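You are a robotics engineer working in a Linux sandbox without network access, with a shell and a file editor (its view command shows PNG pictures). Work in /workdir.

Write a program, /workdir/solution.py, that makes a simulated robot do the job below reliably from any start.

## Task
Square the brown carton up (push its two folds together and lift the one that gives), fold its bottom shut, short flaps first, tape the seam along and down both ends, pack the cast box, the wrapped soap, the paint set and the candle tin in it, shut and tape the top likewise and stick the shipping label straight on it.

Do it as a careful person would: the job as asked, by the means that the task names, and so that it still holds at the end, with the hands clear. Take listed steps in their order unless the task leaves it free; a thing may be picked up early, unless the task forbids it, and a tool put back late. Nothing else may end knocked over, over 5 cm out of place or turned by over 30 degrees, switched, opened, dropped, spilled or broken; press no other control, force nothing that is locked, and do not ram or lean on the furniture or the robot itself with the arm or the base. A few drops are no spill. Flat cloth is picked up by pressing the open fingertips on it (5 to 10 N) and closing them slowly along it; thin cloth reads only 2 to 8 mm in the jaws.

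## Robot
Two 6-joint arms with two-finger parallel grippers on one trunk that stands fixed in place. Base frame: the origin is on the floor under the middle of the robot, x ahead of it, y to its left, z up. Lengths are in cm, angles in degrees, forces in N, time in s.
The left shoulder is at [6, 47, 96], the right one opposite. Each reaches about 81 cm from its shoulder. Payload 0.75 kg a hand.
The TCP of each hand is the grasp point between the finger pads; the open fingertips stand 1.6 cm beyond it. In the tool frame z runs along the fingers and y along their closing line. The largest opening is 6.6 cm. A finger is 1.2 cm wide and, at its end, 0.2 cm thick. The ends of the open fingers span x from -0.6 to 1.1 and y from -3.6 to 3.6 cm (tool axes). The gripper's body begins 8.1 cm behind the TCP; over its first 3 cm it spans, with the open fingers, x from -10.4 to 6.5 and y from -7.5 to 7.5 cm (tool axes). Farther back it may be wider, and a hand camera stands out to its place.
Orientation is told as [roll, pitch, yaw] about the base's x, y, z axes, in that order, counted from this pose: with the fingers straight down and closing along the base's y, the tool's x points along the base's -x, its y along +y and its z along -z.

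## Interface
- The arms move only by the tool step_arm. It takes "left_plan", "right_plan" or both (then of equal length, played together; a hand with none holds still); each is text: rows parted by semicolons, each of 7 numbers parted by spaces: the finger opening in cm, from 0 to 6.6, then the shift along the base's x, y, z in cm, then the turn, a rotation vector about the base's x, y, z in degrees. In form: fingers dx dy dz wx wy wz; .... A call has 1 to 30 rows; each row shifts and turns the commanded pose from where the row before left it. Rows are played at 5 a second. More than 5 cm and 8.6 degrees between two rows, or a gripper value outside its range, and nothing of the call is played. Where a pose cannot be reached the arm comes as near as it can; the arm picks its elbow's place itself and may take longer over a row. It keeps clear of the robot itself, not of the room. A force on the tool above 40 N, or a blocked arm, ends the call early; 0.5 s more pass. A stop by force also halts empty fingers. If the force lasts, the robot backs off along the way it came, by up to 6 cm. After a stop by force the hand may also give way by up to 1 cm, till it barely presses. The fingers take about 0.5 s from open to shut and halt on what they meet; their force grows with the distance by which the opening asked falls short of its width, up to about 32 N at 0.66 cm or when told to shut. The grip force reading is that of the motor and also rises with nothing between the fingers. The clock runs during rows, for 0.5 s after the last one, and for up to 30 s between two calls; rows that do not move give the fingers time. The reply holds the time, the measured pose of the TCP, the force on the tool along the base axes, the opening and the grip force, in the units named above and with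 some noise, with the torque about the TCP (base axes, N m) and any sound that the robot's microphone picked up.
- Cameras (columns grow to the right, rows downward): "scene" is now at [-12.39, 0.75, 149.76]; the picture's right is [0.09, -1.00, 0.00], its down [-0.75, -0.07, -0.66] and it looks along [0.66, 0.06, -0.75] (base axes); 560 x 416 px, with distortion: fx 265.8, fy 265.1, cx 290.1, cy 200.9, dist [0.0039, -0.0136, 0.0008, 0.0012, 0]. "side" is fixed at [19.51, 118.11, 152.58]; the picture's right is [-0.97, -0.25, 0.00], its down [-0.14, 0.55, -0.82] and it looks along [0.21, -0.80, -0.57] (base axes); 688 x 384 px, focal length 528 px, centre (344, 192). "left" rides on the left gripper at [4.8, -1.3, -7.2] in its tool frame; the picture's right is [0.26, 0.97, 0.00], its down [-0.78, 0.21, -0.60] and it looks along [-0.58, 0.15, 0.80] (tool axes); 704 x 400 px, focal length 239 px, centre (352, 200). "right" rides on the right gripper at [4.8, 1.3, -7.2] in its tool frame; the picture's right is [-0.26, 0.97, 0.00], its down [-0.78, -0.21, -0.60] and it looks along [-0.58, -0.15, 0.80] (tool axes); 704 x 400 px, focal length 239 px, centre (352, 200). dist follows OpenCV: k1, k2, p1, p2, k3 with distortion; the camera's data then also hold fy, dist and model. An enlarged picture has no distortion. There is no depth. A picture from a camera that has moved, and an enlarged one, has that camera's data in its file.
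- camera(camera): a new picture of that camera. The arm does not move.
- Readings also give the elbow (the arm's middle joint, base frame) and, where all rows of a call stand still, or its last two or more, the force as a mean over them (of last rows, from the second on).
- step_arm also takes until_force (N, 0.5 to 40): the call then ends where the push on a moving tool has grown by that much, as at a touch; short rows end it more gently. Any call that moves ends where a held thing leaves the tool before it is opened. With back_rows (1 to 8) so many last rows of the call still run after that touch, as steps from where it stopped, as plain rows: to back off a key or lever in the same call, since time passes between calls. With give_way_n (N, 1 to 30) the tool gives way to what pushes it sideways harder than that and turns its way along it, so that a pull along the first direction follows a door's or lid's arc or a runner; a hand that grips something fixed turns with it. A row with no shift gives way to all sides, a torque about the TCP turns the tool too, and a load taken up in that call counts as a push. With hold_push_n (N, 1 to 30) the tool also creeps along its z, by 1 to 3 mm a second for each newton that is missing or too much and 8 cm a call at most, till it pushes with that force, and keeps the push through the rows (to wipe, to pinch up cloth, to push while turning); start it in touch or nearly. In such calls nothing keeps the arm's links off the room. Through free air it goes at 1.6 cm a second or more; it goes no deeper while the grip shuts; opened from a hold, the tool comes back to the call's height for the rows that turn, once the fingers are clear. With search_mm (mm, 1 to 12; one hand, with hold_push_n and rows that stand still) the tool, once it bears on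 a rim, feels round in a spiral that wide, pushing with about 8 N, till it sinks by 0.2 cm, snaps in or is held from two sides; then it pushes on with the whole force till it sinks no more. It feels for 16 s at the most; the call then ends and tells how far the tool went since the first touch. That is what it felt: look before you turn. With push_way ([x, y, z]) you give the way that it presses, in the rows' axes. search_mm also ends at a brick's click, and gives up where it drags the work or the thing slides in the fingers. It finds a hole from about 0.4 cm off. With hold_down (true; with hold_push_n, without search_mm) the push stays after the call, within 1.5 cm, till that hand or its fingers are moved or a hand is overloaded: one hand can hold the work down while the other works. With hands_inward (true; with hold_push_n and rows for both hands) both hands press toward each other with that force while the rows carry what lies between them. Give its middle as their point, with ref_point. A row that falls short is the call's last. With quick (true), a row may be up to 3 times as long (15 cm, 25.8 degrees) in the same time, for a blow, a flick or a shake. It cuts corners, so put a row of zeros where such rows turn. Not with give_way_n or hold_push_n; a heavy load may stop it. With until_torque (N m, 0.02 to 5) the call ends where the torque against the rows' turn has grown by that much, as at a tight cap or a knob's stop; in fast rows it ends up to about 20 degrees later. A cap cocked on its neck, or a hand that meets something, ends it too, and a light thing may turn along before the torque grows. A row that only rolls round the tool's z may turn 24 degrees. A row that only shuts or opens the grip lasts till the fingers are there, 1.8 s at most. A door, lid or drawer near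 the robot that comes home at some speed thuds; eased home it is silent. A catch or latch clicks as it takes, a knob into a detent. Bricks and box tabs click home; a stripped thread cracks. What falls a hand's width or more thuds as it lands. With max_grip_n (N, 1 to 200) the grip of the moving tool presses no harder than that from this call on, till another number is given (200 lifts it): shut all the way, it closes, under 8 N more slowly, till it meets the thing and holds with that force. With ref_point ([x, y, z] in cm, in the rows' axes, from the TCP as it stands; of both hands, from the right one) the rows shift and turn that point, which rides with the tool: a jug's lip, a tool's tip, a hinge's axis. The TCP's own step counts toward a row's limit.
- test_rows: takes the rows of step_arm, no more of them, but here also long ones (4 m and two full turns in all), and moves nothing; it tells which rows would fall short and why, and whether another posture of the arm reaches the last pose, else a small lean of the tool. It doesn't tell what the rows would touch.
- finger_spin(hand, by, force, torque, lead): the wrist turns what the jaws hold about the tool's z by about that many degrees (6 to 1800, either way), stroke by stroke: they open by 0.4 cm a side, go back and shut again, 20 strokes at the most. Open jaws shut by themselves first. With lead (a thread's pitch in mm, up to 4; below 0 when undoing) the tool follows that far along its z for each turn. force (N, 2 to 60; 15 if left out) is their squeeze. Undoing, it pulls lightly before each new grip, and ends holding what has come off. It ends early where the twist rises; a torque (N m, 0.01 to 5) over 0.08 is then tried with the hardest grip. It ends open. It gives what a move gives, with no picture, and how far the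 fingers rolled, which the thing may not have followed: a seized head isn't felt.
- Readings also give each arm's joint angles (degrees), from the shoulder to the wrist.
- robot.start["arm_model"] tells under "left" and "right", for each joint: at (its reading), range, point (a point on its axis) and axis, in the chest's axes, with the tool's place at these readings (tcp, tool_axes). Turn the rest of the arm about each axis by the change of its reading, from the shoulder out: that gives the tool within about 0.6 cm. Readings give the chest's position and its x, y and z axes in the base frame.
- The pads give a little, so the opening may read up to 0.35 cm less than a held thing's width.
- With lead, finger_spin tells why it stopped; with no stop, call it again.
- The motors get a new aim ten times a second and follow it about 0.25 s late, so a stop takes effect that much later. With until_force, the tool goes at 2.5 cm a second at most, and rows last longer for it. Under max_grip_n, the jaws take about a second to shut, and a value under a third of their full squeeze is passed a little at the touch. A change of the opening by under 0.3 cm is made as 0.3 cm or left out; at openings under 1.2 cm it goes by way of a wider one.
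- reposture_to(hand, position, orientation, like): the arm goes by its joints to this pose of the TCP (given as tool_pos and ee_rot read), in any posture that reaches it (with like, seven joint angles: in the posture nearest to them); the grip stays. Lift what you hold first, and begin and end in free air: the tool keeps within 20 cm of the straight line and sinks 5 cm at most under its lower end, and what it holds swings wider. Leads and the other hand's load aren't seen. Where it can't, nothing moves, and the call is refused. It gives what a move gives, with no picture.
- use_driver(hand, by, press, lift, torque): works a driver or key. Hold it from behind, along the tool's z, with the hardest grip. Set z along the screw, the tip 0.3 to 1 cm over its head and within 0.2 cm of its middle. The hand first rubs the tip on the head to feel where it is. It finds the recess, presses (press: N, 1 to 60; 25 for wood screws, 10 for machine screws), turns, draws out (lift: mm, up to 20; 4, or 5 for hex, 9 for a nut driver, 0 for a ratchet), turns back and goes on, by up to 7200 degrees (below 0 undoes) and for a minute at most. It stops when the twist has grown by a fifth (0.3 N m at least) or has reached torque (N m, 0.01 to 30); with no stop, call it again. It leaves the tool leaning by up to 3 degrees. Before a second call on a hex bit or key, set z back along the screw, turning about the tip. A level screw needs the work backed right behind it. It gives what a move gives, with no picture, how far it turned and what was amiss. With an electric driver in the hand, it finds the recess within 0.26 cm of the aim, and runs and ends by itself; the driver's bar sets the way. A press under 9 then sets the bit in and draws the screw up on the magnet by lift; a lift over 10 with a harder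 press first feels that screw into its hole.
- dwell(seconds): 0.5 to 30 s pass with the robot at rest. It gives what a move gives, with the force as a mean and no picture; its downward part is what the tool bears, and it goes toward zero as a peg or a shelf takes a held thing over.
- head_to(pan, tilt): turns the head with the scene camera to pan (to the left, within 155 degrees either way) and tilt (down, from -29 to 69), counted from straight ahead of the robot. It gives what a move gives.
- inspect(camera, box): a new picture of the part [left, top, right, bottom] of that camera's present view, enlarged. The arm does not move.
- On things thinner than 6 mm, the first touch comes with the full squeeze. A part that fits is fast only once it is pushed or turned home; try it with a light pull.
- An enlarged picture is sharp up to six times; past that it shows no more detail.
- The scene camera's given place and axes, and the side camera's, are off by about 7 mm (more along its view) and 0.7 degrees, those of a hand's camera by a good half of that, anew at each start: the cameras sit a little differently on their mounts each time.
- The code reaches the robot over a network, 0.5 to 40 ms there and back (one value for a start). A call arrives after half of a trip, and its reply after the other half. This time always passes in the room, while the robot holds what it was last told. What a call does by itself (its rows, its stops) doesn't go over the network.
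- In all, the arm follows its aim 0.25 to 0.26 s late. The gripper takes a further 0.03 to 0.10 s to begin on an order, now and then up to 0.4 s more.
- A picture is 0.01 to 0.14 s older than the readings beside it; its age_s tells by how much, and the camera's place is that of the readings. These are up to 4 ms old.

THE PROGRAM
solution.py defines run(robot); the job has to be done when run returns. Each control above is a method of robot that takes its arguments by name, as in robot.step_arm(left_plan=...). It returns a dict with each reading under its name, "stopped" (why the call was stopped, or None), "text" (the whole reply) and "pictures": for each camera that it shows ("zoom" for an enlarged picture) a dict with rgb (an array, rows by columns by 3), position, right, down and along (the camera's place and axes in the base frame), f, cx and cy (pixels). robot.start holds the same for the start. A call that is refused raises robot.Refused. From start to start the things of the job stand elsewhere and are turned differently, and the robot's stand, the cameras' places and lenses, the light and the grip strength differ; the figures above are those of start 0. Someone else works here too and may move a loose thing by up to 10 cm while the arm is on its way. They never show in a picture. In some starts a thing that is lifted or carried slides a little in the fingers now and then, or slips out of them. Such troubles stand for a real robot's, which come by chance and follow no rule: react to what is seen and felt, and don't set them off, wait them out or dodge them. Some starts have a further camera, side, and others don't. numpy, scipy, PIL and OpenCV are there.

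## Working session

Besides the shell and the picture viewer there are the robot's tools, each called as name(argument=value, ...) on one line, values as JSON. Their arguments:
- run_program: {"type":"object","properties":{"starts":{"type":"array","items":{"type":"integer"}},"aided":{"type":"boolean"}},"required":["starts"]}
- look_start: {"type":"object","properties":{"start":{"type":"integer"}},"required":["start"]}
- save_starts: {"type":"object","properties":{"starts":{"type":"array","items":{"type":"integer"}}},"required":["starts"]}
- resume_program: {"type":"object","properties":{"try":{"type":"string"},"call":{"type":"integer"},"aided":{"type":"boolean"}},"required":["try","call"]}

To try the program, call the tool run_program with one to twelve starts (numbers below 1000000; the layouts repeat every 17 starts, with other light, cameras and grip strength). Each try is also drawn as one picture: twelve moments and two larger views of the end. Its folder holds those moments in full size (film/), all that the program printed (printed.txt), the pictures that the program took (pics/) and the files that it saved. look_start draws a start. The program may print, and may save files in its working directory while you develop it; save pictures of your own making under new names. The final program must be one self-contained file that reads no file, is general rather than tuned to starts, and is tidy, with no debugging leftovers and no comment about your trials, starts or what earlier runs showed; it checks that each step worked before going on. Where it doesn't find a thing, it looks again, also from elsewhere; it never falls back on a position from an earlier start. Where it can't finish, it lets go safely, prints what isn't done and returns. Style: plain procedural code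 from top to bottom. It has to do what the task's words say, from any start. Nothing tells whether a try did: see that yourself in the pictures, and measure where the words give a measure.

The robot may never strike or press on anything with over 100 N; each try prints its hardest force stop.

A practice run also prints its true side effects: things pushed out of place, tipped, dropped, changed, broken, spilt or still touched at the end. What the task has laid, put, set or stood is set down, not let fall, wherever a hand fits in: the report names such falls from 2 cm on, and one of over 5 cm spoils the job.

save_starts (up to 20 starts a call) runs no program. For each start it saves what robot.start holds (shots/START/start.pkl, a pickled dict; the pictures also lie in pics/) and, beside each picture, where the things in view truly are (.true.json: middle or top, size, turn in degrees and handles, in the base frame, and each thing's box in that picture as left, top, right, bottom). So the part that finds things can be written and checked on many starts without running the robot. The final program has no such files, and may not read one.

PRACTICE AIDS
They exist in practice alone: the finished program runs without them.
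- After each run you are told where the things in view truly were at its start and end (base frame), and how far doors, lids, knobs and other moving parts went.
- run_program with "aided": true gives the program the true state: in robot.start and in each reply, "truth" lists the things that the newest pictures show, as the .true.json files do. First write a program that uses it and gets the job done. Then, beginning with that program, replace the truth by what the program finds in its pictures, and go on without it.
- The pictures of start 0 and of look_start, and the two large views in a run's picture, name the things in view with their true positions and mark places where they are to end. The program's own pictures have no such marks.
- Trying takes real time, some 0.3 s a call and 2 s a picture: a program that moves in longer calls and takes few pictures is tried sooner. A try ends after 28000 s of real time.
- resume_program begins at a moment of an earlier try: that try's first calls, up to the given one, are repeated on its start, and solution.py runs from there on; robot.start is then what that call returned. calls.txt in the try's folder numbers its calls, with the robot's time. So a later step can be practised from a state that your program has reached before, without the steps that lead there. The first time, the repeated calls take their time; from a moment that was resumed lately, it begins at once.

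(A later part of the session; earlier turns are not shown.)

View /workdir/v/a.png

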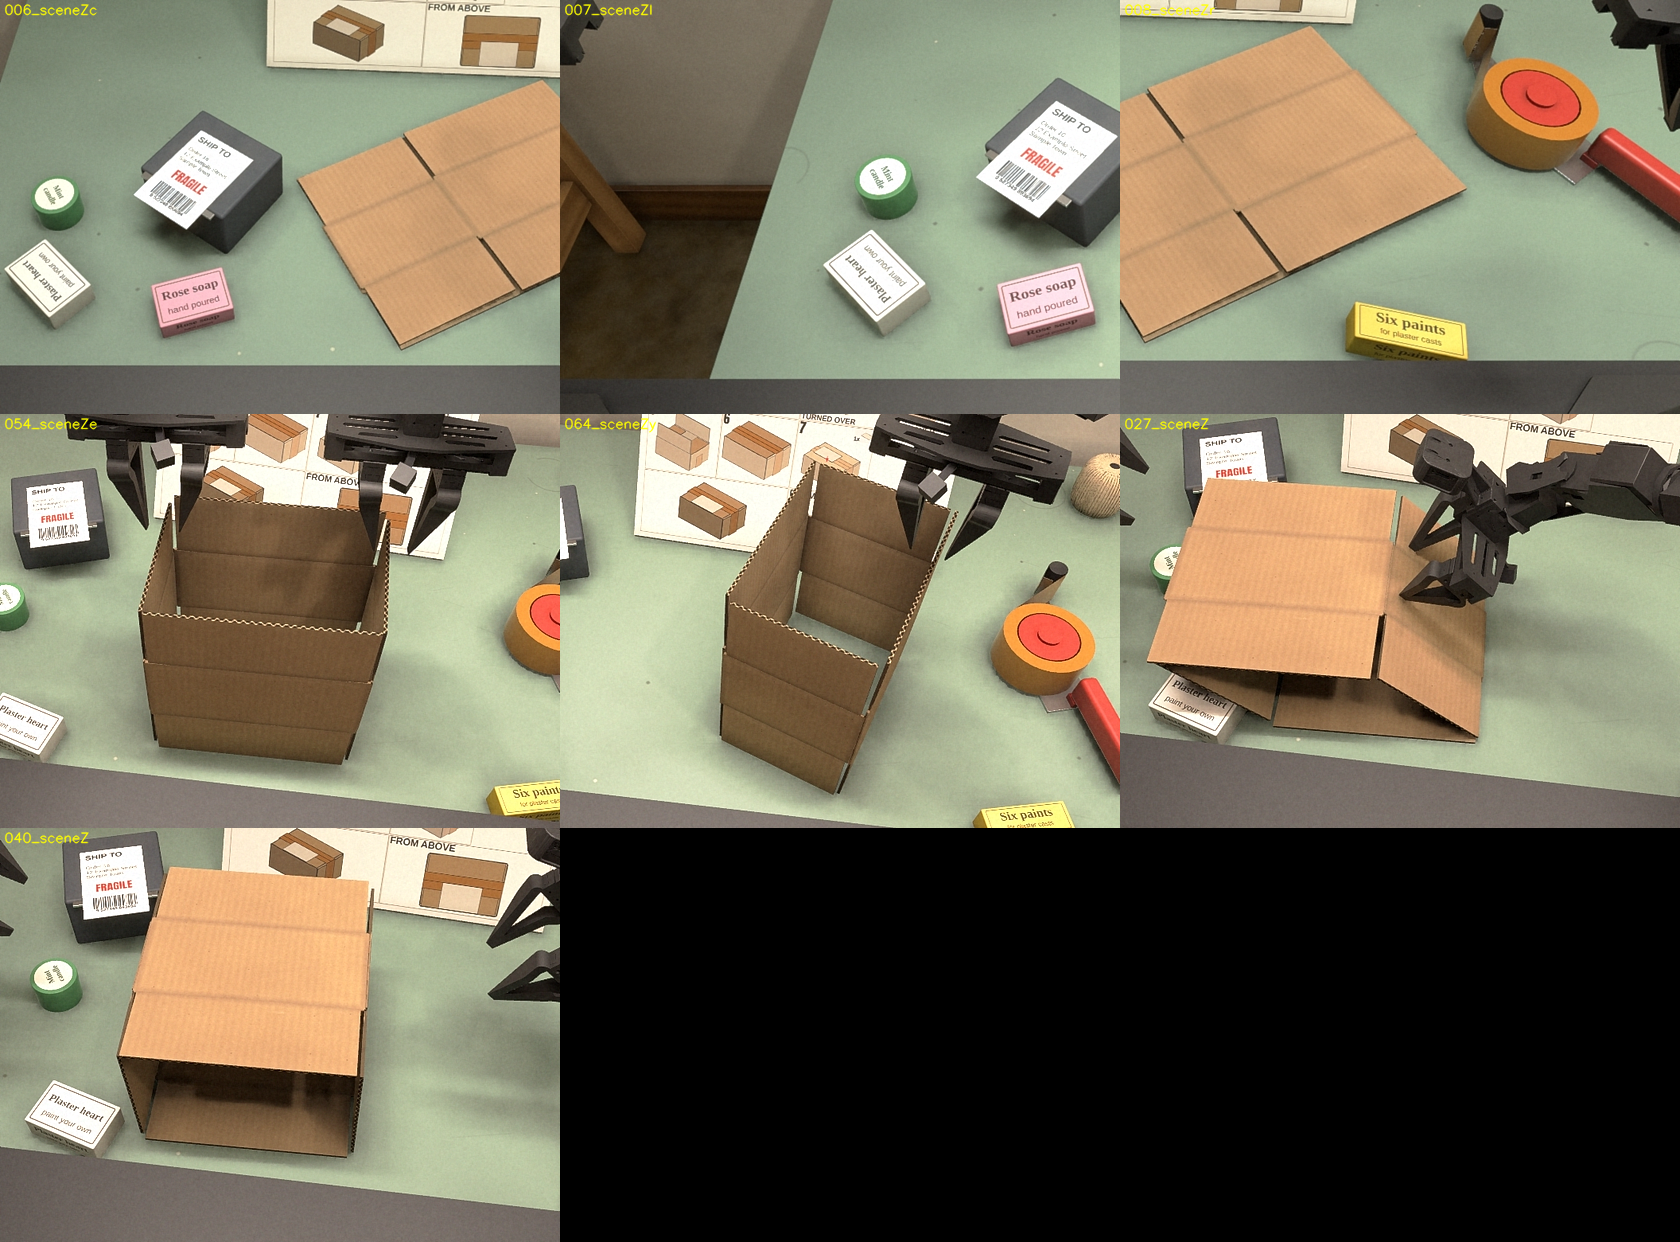

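```bash
cd /workdir; ls; ls dev; wc -l dev/*.py
```

```text
dev
mont.py
pics
runs
shots
show
solution.py
start0
v
__pycache__
dry.py
flipik.py
kin.py
layouts.py
lib.py
quiet.txt
reach2.py
sysid.py
sysid2.py
tp.py
   31 dev/dry.py
   36 dev/flipik.py
   43 dev/kin.py
   24 dev/layouts.py
  239 dev/lib.py
   24 dev/reach2.py
   12 dev/sysid.py
   29 dev/sysid2.py
   13 dev/tp.py
  451 total
```

```bash
cd /workdir; cat dev/kin.py dev/lib.py dev/tp.py dev/layouts.py; cat show; cat dev/dry.py
```

```text
import numpy as np
from scipy.spatial.transform import Rotation as Rot
SH={'left':np.array([6.,47,96]),'right':np.array([6.,-47,96])}
SG={'left':-1.,'right':1.}
LIM=np.array([[-175,175],[-104,70],[2,178],[-175,175],[-105,126],[-175,175.]])
R0=np.diag([-1.,1,-1])
def rx(a): a=np.radians(a);c,s=np.cos(a),np.sin(a);return np.array([[1,0,0],[0,c,-s],[0,s,c]])
def ry(a): a=np.radians(a);c,s=np.cos(a),np.sin(a);return np.array([[c,0,s],[0,1,0],[-s,0,c]])
def rz(a): a=np.radians(a);c,s=np.cos(a),np.sin(a);return np.array([[c,-s,0],[s,c,0],[0,0,1]])
def rv(v): return Rot.from_rotvec(np.radians(v)).as_matrix()
def vr(R): return np.degrees(Rot.from_matrix(R).as_rotvec())
def rpy(e): return rz(e[2])@ry(e[1])@rx(e[0])@R0
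def to_rpy(R): return Rot.from_matrix(R@R0.T).as_euler('xyz',degrees=True)
UA=np.array([5.955,0,30.0]); FA=30.0; HA=19.98
def fk(h,q,full=False):
    s=SG[h]; R1=rz(s*q[0]); R2=R1@ry(q[1]); e=SH[h]+R2@UA; R3=R2@ry(q[2]); w=e+R3[:,2]*FA
    R4=R3@rz(s*q[3]); R5=R4@ry(q[4]); R6=R5@rz(s*q[5]); p=w+R6[:,2]*HA
    if not full: return p,R6
    ax=np.array([[0,0,s],R1[:,1],R1[:,1],s*R3[:,2],R4[:,1],s*R6[:,2]]); pt=np.array([SH[h],SH[h],e,w,w,w])
    return p,R6,ax,pt
def jac(h,q):
    p,R,ax,pt=fk(h,q,True)
    return np.vstack([np.cross(ax,(p-pt)/100).T,ax.T])
def ik(h,p,R,flip=False):
    s=SG[h]; w=np.asarray(p)-R[:,2]*HA-SH[h]; a=np.degrees(np.arctan2(w[1],w[0])); r=np.hypot(w[0],w[1]); d=np.hypot(r,w[2]); L=np.linalg.norm(UA)
    c=(d*d-L*L-FA*FA)/(2*L*FA)
    if abs(c)>1: return None
    b=np.arccos(c); up=np.degrees(np.arctan2(r,w[2])-np.arctan2(FA*np.sin(b),L+FA*np.cos(b))); off=np.degrees(np.arctan2(UA[0],UA[2]))
    q2=up-off; q3=np.degrees(b)+off
    M=(rz(a)@ry(q2+q3)).T@R
    q5=np.degrees(np.arccos(np.clip(M[2,2],-1,1))); q4=np.degrees(np.arctan2(M[1,2],M[0,2])); q6=np.degrees(np.arctan2(M[2,1],-M[2,0]))
    if flip: q5=-q5; q4=(q4+360)%360-180; q6=(q6+360)%360-180
    return np.array([s*a,q2,q3,s*q4,q5,s*q6])
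def margin(q): return -1 if q is None else float(np.min(np.minimum(q-LIM[:,0],LIM[:,1]-q)))
def tool(z,y):
    z=np.array(z,float);z/=np.linalg.norm(z);y=np.array(y,float);y-=z*(y@z);y/=np.linalg.norm(y)
    return np.column_stack([np.cross(y,z),y,z])
def q6(r,h): return np.delete(np.array(r[h+'_joint angles'],float),2)
def ikn(h,p,R,q0):
    """the wrist branch nearest to q0"""
    a=ik(h,p,R)
    if a is None: return None
    b=ik(h,p,R,True); return a if np.abs(a-q0)[3:].sum()<=np.abs(b-q0)[3:].sum() else b
import numpy as np, pickle, cv2, os, json, time
from kin import *
np.set_printoptions(precision=2,suppress=True,linewidth=170)
H=('left','right')
class G: pass
g=G()
def log(*a):
    with open('log.txt','a') as f: print(*a,file=f)
def init(robot,state=None):
    g.robot=robot; g.r=robot.start; g.n=0; g.hist=[]; g.truth={}
    g.cmd={h:pose(h) for h in H}; g.w={h:6.6 if g.r[h+'_width']>6.4 else 0. for h in H}
    if state:
        run,n=state; S=pickle.load(open(f'/workdir/runs/{run}/hist.pkl','rb'))
        e=[e for e in S if e['n']<=n][-1]; g.cmd=e['cmd']; g.w=e['w']; g.n=n; g.hist=[e for e in S if e['n']<=n]
    note(g.r)
def note(r):
    for t in r.get('truth',[]): g.truth[t['name']]=dict(t,t=r.get('clock',g.r['clock']))
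def call(name,**kw):
    r=getattr(g.robot,name)(**kw)
    if name!='test_rows': g.n+=1
    note(r)
    if 'left_tool_pos' in r: g.r=r
    g.hist.append(dict(n=g.n,name=name,kw=kw,r={k:v for k,v in r.items() if k!='pictures'},cmd=dict(g.cmd),w=dict(g.w)))
    return r
def save():
    pickle.dump(g.hist,open('hist.pkl','wb'))
def pose(h): return np.array(g.r[h+'_tool_pos'],float),rpy(g.r[h+'_ee_rot'])
def force(h): return np.array(g.r[h+'_force'],float)
def interp(a,b,t): return a[0]+(b[0]-a[0])*t, rv(vr(b[1]@a[1].T)*t)@a[1]
def nsteps(a,b,cm,deg): return max(1,int(np.ceil(max(np.linalg.norm(b[0]-a[0])/cm,np.linalg.norm(vr(b[1]@a[1].T))/deg)-1e-6)))
def play(paths,widths=None,**kw):
    """paths: hand -> list of absolute (p,R), one per row"""
    n=max(len(v) for v in paths.values())
    for h in paths: paths[h]=list(paths[h])+[paths[h][-1]]*(n-len(paths[h]))
    for h,w in (widths or {}).items(): g.w[h]=w
    k=int(np.ceil(n/30)); m=int(np.ceil(n/k))
    for i in range(0,n,m):
        plans={}
        for h,path in paths.items():
            rows=[];p,R=g.cmd[h]
            for p2,R2 in path[i:i+m]:
                d=np.round(p2-p,3); w=np.round(vr(R2@R.T),3); p=p+d; R=rv(w)@R
                rows.append(' '.join('%.3f'%v for v in (g.w[h],*d,*w)))
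            plans[h+'_plan']='; '.join(rows); g.cmd[h]=(p,R)
        r=call('step_arm',**plans,**kw)
        extra=[l for l in r['text'].split('\n') if not l.startswith(('left_','right_','clock','chest','head','left joints','right joints','stops so far','stopped in'))]
        if r['stopped'] or extra: log('   !',g.n,(r['stopped'] or '')[:95],extra or '')
        if r['stopped']:
            for h in paths: g.cmd[h]=aim(h)
            g.hist[-1]['cmd']=dict(g.cmd)
            return r
    return r
KP=None
def aim(h):
    if KP is None: return pose(h)
    q=q6(g.r,h); tau=jac(h,q).T@np.r_[g.r[h+'_force'],g.r[h+'_torque']]
    p,R=pose(h); d=jac(h,q)@(-tau/KP)
    return p+d[:3]*100, rv(np.degrees(d[3:]))@R
def go(left=None,right=None,cm=3.,deg=7.,widths=None,**kw):
    """straight lines through waypoints (p,R); R None keeps it"""
    W={h:([v] if isinstance(v,tuple) else list(v)) for h,v in (('left',left),('right',right)) if v is not None}
    n=max(len(v) for v in W.values()); paths={h:[] for h in W}; cur={h:g.cmd[h] for h in W}
    for i in range(n):
        nxt={}
        for h in W:
            p,R=W[h][min(i,len(W[h])-1)]
            nxt[h]=(cur[h][0] if p is None else np.array(p,float),cur[h][1] if R is None else R)
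        k=max(nsteps(cur[h],nxt[h],cm,deg) for h in W)
        for h in W: paths[h]+=[interp(cur[h],nxt[h],(j+1)/k) for j in range(k)]
        cur=nxt
    return play(paths,widths,**kw)
def by(h,d,**kw): return go(**{h:(g.cmd[h][0]+np.array(d,float),None)},**kw)
def grip(h,w,rows=1,**kw): return play({h:[g.cmd[h]]*rows},{h:w},**kw)
def repose(h,p,R,flip=False):
    q=ik(h,p,R,flip)
    r=call('reposture_to',hand=h,position=[float(v) for v in p],orientation=[float(v) for v in to_rpy(R)],like=[float(v) for v in np.insert(q,2,0)])
    g.cmd[h]=(np.array(p,float),R); g.hist[-1]['cmd']=dict(g.cmd)
    if r['stopped']: log('   !',r['stopped'])
    return r
def st(tag,hs=H,full=False):
    for h in hs:
        p,R=pose(h)
        log(f"{g.n:3d} {tag:8s} {h[0]} tip",(p+R@TIP).round(1),'err',(p-g.cmd[h][0]).round(1),'F',force(h).round(0),'w',g.r[h+'_width'],*(['rerr',vr(R@g.cmd[h][1].T).round(1),'T',np.array(g.r[h+'_torque']),'q',q6(g.r,h).round(0)] if full else []))
def proj(c,P):
    d=np.atleast_2d(P)-c['position']; z=d@c['along']; x=d@c['right']/z; y=d@c['down']/z
    if 'dist' in c:
        k1,k2,p1,p2,k3=c['dist']; r2=x*x+y*y; k=1+k1*r2+k2*r2**2+k3*r2**3
        x,y=x*k+2*p1*x*y+p2*(r2+2*x*x),y*k+p1*(r2+2*y*y)+2*p2*x*y
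    return np.column_stack([c['cx']+c['f']*x,c['cy']+c.get('fy',c['f'])*y])
def keep(c,name):
    os.makedirs('my',exist_ok=True); b=f'my/{g.n:03d}_{name}'
    cv2.imwrite(b+'.png',c['rgb'][:,:,::-1]); pickle.dump(dict({k:v for k,v in c.items() if k!='rgb'},r={k:v for k,v in g.r.items() if k!='pictures'},truth=dict(g.truth)),open(b+'.pkl','wb'))
def cam(name,tag=''):
    c=call('camera',camera=name)['pictures'][name]; g.__dict__['c_'+name]=c; keep(c,name+tag); return c
def zoom(name,P,rad,tag=''):
    c=g.__dict__.get('c_'+name) if name in('scene','side') else None
    if c is None: c=g.robot.start['pictures'].get(name) if name in('scene','side') else None
    if c is None: c=cam(name)
    g.__dict__['c_'+name]=c
    u,v=proj(c,np.array(P,float))[0]; Hh,Ww=c['rgb'].shape[:2]
    b=min(c['f']*rad/((np.array(P)-c['position'])@c['along']),Hh/2-1); a=b*Ww/Hh
    u=np.clip(u,a,Ww-a); v=np.clip(v,b,Hh-b)
    z=call('inspect',camera=name,box=[int(u-a),int(v-b),int(u+a),int(v+b)])['pictures']['zoom']; keep(z,name+'Z'+tag); return z
def carton(tag=''):
    T=g.truth; now=g.r['clock']; s=[]
    for n,t in T.items():
        if n.startswith('brown carton ') and 'now' in t and t['t']>=now-0.6:
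            s.append(''.join(w[0] if w!='back' else 'k' for w in n.split()[2:])+'=%.0f'%t['now'])
    b=T.get('brown carton')
    log(f'{g.n:3d} {tag:8s}',' '.join(sorted(s,key=lambda x:(x[1],x[0]))),'| body',(b['centre'],b['yaw'],b['tilt']) if b and b['t']>=now-0.6 else None)
TIP=np.array([0.25,0,1.6])
def at(P,R,off=TIP): return (np.array(P,float)-R@off,R)
def tip(h,off=TIP): p,R=pose(h); return p+R@off
def ctip(h,off=TIP): p,R=g.cmd[h]; return p+R@off
def lean(az,el,roll=0):
    """fingers point to azimuth az, el degrees below level; hand camera underneath at roll 0"""
    return rz(az)@ry(el-90)@R0@rz(roll)
def look(tag,P=None,rad=22):
    if P is not None: zoom('scene',P,rad,tag); zoom('side',P,rad,tag)
    else: cam('scene',tag); cam('side',tag)
    carton(tag)
def touch(h,d,n=4,cm=0.3,**kw):
    r=by(h,d,cm=cm,until_force=n,**kw); return bool(r['stopped'])
def settle(hs,n=1):
    for _ in range(n):
        tg={h:g.cmd[h] for h in hs}
        play({h:[(2*tg[h][0]-pose(h)[0],tg[h][1])] for h in hs})
def frame0():
    t=g.truth['brown carton inside']; a=t['yaw']+90; Rc=rz(a); c=np.array(t['top'],float)+Rc@[4.2,0,0]; c[2]=74
    return c,a,Rc
def loadpic(b):
    if b.endswith('.png'): b=b[:-4]
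    c=pickle.load(open(b+'.pkl','rb')) if os.path.exists(b+'.pkl') else {k:(np.array(v) if isinstance(v,list) else v) for k,v in json.load(open(b+'.json')).items()}
    c['rgb']=cv2.imread(b+'.png')[:,:,::-1].copy(); return c
def ray(c,uv):
    uv=np.atleast_2d(uv).astype(float); xy=(uv-[c['cx'],c['cy']])/[c['f'],c.get('fy',c['f'])]
    if 'dist' in c: xy=cv2.undistortPoints(xy[:,None],np.eye(3),np.array(c['dist'],float))[:,0]
    return xy[:,:1]*c['right']+xy[:,1:]*c['down']+c['along']
def onz(c,uv,z):
    d=ray(c,uv); return c['position']+d*((z-c['position'][2])/d[:,2])[:,None]
def thing(n):
    t=g.truth.get(n); log(f'{g.n:3d}',n,t and (t['centre'],t['yaw'],t['tilt'],t.get('handles'),t['foot_top_z'],'age %.1f'%(g.r['clock']-t['t'])))
def fine(h,P,n=2):
    """bring the measured TCP to P"""
    for _ in range(n):
        e=np.array(P)-pose(h)[0]
        if np.abs(e).max()>0.15: by(h,e)
from scipy.optimize import least_squares
GH=np.array([-9.36,-1.66,0]); ROL=np.array([14.15,-5.05,0.1])
def gunpose(R_guess):
    t=g.truth['red tape gun']; c=np.array(t['centre'],float); hd=np.array(t['handles'][0],float)-c
    def f(w):
        R=rv(w)@R_guess; A=np.abs(R[2])@[15.35,6.25,2.9]
        return np.r_[(R@GH-hd)/0.06,(np.degrees(np.arccos(np.clip(R[2,2],-1,1)))-t['tilt'])/0.4,(A-(t['foot_top_z'][1]-t['foot_top_z'][0])/2)/0.15,w/30]
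    return c,rv(least_squares(f,np.zeros(3)).x)@R_guess
def gun(tag,h='right',pic=True):
    if pic: cam('scene',tag)
    p,R=pose(h); c,Rg=gunpose(R@g.Rrel); g.Rrel=R.T@Rg; g.prel=R.T@(c-p)
    log(f'{g.n:3d} {tag:7s} roller',(c+Rg@ROL).round(1),'gx',Rg[:,0].round(2),'rel',vr(g.Rrel@R0).round(0),(g.Rrel.T@-g.prel).round(1),'err',(p-g.cmd[h][0]).round(1),'F',force(h).round(0),'T',np.array(g.r[h+'_torque']),'w',g.r[h+'_width'])
    return c,Rg
def gunR(az,lean):
    """gun travelling toward azimuth az, handle leaning forward by lean"""
    return rz(az)@ry(lean)@np.column_stack([[0,0,-1],[-1,0,0],[0,1,0]])
def gunat(P,Rg):
    R=Rg@g.Rrel.T; return (np.array(P,float)-Rg@ROL-R@g.prel,R)

# ---- motion layer v2: backlash compensation, re-anchoring in free air
PLAY=np.array([0.2,0.82,0.5,0,0,0])
def init(robot,state=None):
    g.robot=robot; g.r=robot.start; g.n=0; g.hist=[]; g.truth={}
    g.cmd={h:pose(h) for h in H}; g.aim=dict(g.cmd); g.lag={h:np.zeros(6) for h in H}; g.w={h:6.6 if g.r[h+'_width']>6.4 else 0. for h in H}; g.keep={}
    if state:
        run,n=state; S=pickle.load(open(f'/workdir/runs/{run}/hist.pkl','rb'))
        g.hist=[e for e in S if e['n']<=n]; e=g.hist[-1]; g.cmd=dict(e['cmd']); g.w=dict(e['w']); g.n=n
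        g.aim=dict(e.get('aim',e['cmd'])); g.lag=dict(e.get('lag',g.lag)); g.keep=dict(e.get('keep',{}))
        for e in g.hist: note(e['r'])
        for k,v in g.keep.items(): setattr(g,k,v)
    note(g.r)
def stamp(): g.hist[-1].update(cmd=dict(g.cmd),aim=dict(g.aim),lag=dict(g.lag),w=dict(g.w),keep={k:getattr(g,k) for k in ('Rrel','prel','K') if hasattr(g,k)})
_call=call
def call(name,**kw):
    if g.hist: stamp()
    r=_call(name,**kw); stamp(); return r
def anchor(h):
    g.cmd[h]=pose(h); q=ik(h,*g.cmd[h]); g.aim[h]=g.cmd[h] if q is None else fk(h,q+g.lag[h])
def play(paths,widths=None,**kw):
    n=max(len(v) for v in paths.values())
    for h in paths: paths[h]=list(paths[h])+[paths[h][-1]]*(n-len(paths[h]))
    for h,w in (widths or {}).items(): g.w[h]=w
    k=int(np.ceil(n/30)); m=int(np.ceil(n/k))
    for i in range(0,n,m):
        plans={}; new={}
        for h,path in paths.items():
            rows=[];p,R=g.aim[h]; q0=ik(h,*g.cmd[h]); lag=g.lag[h]
            for P in path[i:i+m]:
                q=ik(h,*P)
                if q is None: log('   ?? no ik',h,P[0]); p2,R2=P
                else:
                    if q0 is not None: lag=np.clip(lag+np.clip(8*(q-q0),-PLAY,PLAY),-PLAY,PLAY)
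                    p2,R2=fk(h,q+lag)
                q0=q
                d=np.round(p2-p,3); w=np.round(vr(R2@R.T),3); p=p+d; R=rv(w)@R
                rows.append(' '.join('%.3f'%v for v in (g.w[h],*d,*w)))
            plans[h+'_plan']='; '.join(rows); new[h]=(P,(p,R),lag)
        r=call('step_arm',**plans,**kw)
        for h in new: g.cmd[h],g.aim[h],g.lag[h]=new[h]
        extra=[l[:170] for l in r['text'].split('\n') if not l.startswith(('left_','right_','clock','chest','head','left joints','right joints','stops so far','stopped in'))]
        if r['stopped'] or extra: log('   !',g.n,(r['stopped'] or '')[:80],extra or '')
        if r['stopped']:
            for h in paths: g.lag[h]=np.zeros(6); anchor(h)
            stamp(); return r
        stamp()
    return r
_go=go
def go(left=None,right=None,cm=3.,deg=6.,free=True,**kw):
    for h,v in (('left',left),('right',right)):
        if v is not None and (free is True or free==h): anchor(h)
    return _go(left,right,cm=cm,deg=deg,**kw)
def push(**kw): return go(free=False,**kw)
def by(h,d,**kw): return go(**{h:(g.cmd[h][0]+np.array(d,float),g.cmd[h][1])},free=False,**kw)
def cpose():
    """carton frame from truth: origin mid of tube, columns: long axis (to left wall), front->back, bottom->top"""
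    T=g.truth; t=T['brown carton inside']; b=T['brown carton']
    return b['centre'],b['yaw'],b['tilt'],t['top']
def cframe():
    """upright or upside-down carton from truth: centre of the walls, azimuth of the left wall's outward normal"""
    T=g.truth; t=T['brown carton inside']; b=T['brown carton']; f=np.array(b['centre'],float); d=np.array(t['top'][:2])-f[:2]
    yaw=b['yaw']; n=np.array([np.cos(np.radians(yaw+90)),np.sin(np.radians(yaw+90))]); n*=np.sign(n@d)
    c=np.r_[f[:2]+7.65*n,f[2]]; log('   frame',c,yaw,b['tilt']); return c,yaw
def repose(h,p,R,flip=False):
    q=ik(h,p,R,flip)
    r=call('reposture_to',hand=h,position=[float(v) for v in p],orientation=[float(v) for v in to_rpy(R)],like=[float(v) for v in np.insert(q,2,0)])
    g.lag[h]=np.zeros(6); anchor(h); stamp()
    if r['stopped']: log('   !',r['stopped'])
    return r
def swing(h,P,step=6,flip=False,**kw):
    anchor(h); q0=q6(g.r,h); q1=ik(h,*P,flip); n=int(np.ceil(np.abs(q1-q0).max()/step*1.5))
    W=[fk(h,q0+(q1-q0)*t) for t in np.linspace(0,1,n+1)[1:]]
    return go(**{h:W},cm=3.5,deg=6.5,**kw)
from lib import *
def setup(c,A,piv=48,gx=-5.3):
    g.c=np.array(c,float); g.A=A; g.Rc=rz(A); g.Rrel=(rz(180)@R0).T@ry(piv); g.prel=-g.Rrel@np.array([gx,-1.72,-1.4])
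def W(u,v,z): return g.c+g.Rc@[u,-v,z]
def G(u,z,l,t=0,d=0,v=0):
    P=gunat(W(u,v,z),rz(g.A+d)@rx(t)@gunR(0,l)); q=ik('right',*P)
    if q is None or margin(q)<2 or q[2]<25: log('REACH',u,z,l,q)
    return P
def rep(tag,pic=True):
    Rc,c=g.Rc,g.c
    if pic: cam('scene')
    p,R=pose('right'); cc,Rg=gunpose(R@g.Rrel); kin=p+R@g.prel+R@g.Rrel@ROL
    log(g.n,tag,'true',(Rc.T@(cc+Rg@ROL-c)).round(1),'kin',(Rc.T@(kin-c)).round(1),'lean %.0f'%np.degrees(np.arcsin(-Rg[:,0]@Rc[:,0])),'axis',np.degrees(np.arcsin((Rc.T@Rg[:,2])[[0,2]])).round(0),'dR',vr((R@g.Rrel).T@Rg).round(0),'T',(Rc.T@g.r['right_torque']).round(2),'w',g.r['right_width'])
import json,glob,numpy as np,cv2
def things(s):
    T={}
    for f in glob.glob(f'/workdir/shots/{s}/pics/*.true.json'):
        t=json.load(open(f))
        for x in (t if isinstance(t,list) else t.get('things',t)): T[x['name']]=x
    return T
if __name__=='__main__':
    S=2.3; ims=[]
    for s in range(17):
        T=things(s); im=np.full((int(70*S),int(140*S),3),255,np.uint8)
        px=lambda p:(int((70-p[1])*S),int((85-p[0])*S))
        def rect(c,sz,yaw,col):
            a=np.radians(yaw); u=np.array([np.cos(a),np.sin(a)]); v=np.array([-u[1],u[0]])
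            cv2.polylines(im,[np.array([px(np.array(c[:2])+i*u*sz[0]/2+j*v*sz[1]/2) for i,j in((1,1),(1,-1),(-1,-1),(-1,1))])],True,col,1,cv2.LINE_AA)
        for y in range(-60,61,20): cv2.line(im,px((15,y)),px((85,y)),(225,225,225) if y else (180,180,180))
        for x in range(20,81,20): cv2.line(im,px((x,70)),px((x,-70)),(225,225,225))
        for n,col in (('cast box',(120,120,120)),('wrapped soap',(200,100,255)),('paint set',(0,200,220)),('candle tin',(0,160,0)),('label feeder',(0,0,0)),('shipping label',(255,0,0)),('red tape gun',(0,0,255))):
            if n in T: rect(T[n]['centre'],T[n]['size'],T[n]['yaw'],col)
        t=T['brown carton inside']; a=np.radians(t['yaw']+90); u=np.array([np.cos(a),np.sin(a)]); v=np.array([-u[1],u[0]])
        c=np.array(t['top'][:2])+4.2*u; rect(c-7.5*v,(37,24.4),t['yaw'],(40,100,170))
        cv2.putText(im,str(s),(3,14),0,0.5,(0,0,0)); cv2.rectangle(im,(0,0),(im.shape[1]-1,im.shape[0]-1),(0,0,0)); ims.append(im)
    ims+= [ims[0]*0+255]*3
    cv2.imwrite('/workdir/v/a.png',np.vstack([np.hstack(ims[i:i+5]) for i in range(0,20,5)]))
#!/bin/bash
# show [cols] [width]: log + montage of the newest run
cd /workdir; R=$(ls -d runs/* | sort -V | tail -1); echo $R; cat $R/log.txt 2>/dev/null; grep -A30 Traceback $R/printed.txt
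python3 -c "from PIL import Image; Image.new('RGB',(8,8)).save('v/a.png')"
F=$(ls $R/my/*${3}*.png 2>/dev/null); [ -n "$F" ] && python3 mont.py v/a.png ${1:-4} ${2:-480} $F; tail -1 $R/calls.txt; date +%H:%M
"""dry run of a dev experiment: ideal robot, stale pictures"""
import sys,re,os,pickle,copy,runpy; sys.path.insert(0,'/workdir/dev')
from kin import *
src=open('/workdir/solution.py').read(); m=re.search(r"init\(robot,\('(\w+)',(\d+)\)",src)
S0=pickle.load(open('/workdir/shots/11/start.pkl','rb'))
r=dict(S0)
if m:
    for e in pickle.load(open(f'/workdir/runs/{m[1]}/hist.pkl','rb')):
        if e['n']<=int(m[2]): r.update(e['r'])
class F:
    Refused=ValueError
    def __init__(s): s.start=dict(r); s.r=dict(r,stopped=None,text='clock')
    def step_arm(s,**k):
        s.r=dict(s.r)
        for h in ('left','right'):
            if h+'_plan' in k:
                p=np.array(s.r[h+'_tool_pos'],float); R=rpy(s.r[h+'_ee_rot']); q0=q6(s.r,h)
                for row in k[h+'_plan'].split(';'):
                    v=np.array(row.split(),float); assert np.linalg.norm(v[1:4])<=5 and np.linalg.norm(v[4:])<=8.6,('row',h,v)
                    p=p+v[1:4]; R=rv(v[4:])@R; q=ikn(h,p,R,q0)
                    if q is None or margin(q)<0 or q[2]<24 or np.abs(q-q0).max()>60: print('BAD',s.n,h,p.round(1),None if q is None else q.round(0))
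                    if q is not None: q0=q
                s.r[h+'_tool_pos']=p; s.r[h+'_ee_rot']=to_rpy(R); s.r[h+'_joint angles']=np.insert(q0,2,0); s.r[h+'_width']=v[0]
        return s.r
    n=0
    def __getattr__(s,n):
        def f(**k):
            P=dict(S0['pictures']); P['zoom']=P['scene']; return dict(s.r,pictures=P)
        return f
os.makedirs('/tmp/dry',exist_ok=True); os.chdir('/tmp/dry'); os.system('rm -rf *')
runpy.run_path('/workdir/solution.py')['run'](F()); os.system("grep -i -E 'reach|no ik' log.txt | head -5"); print('dry ok')
```

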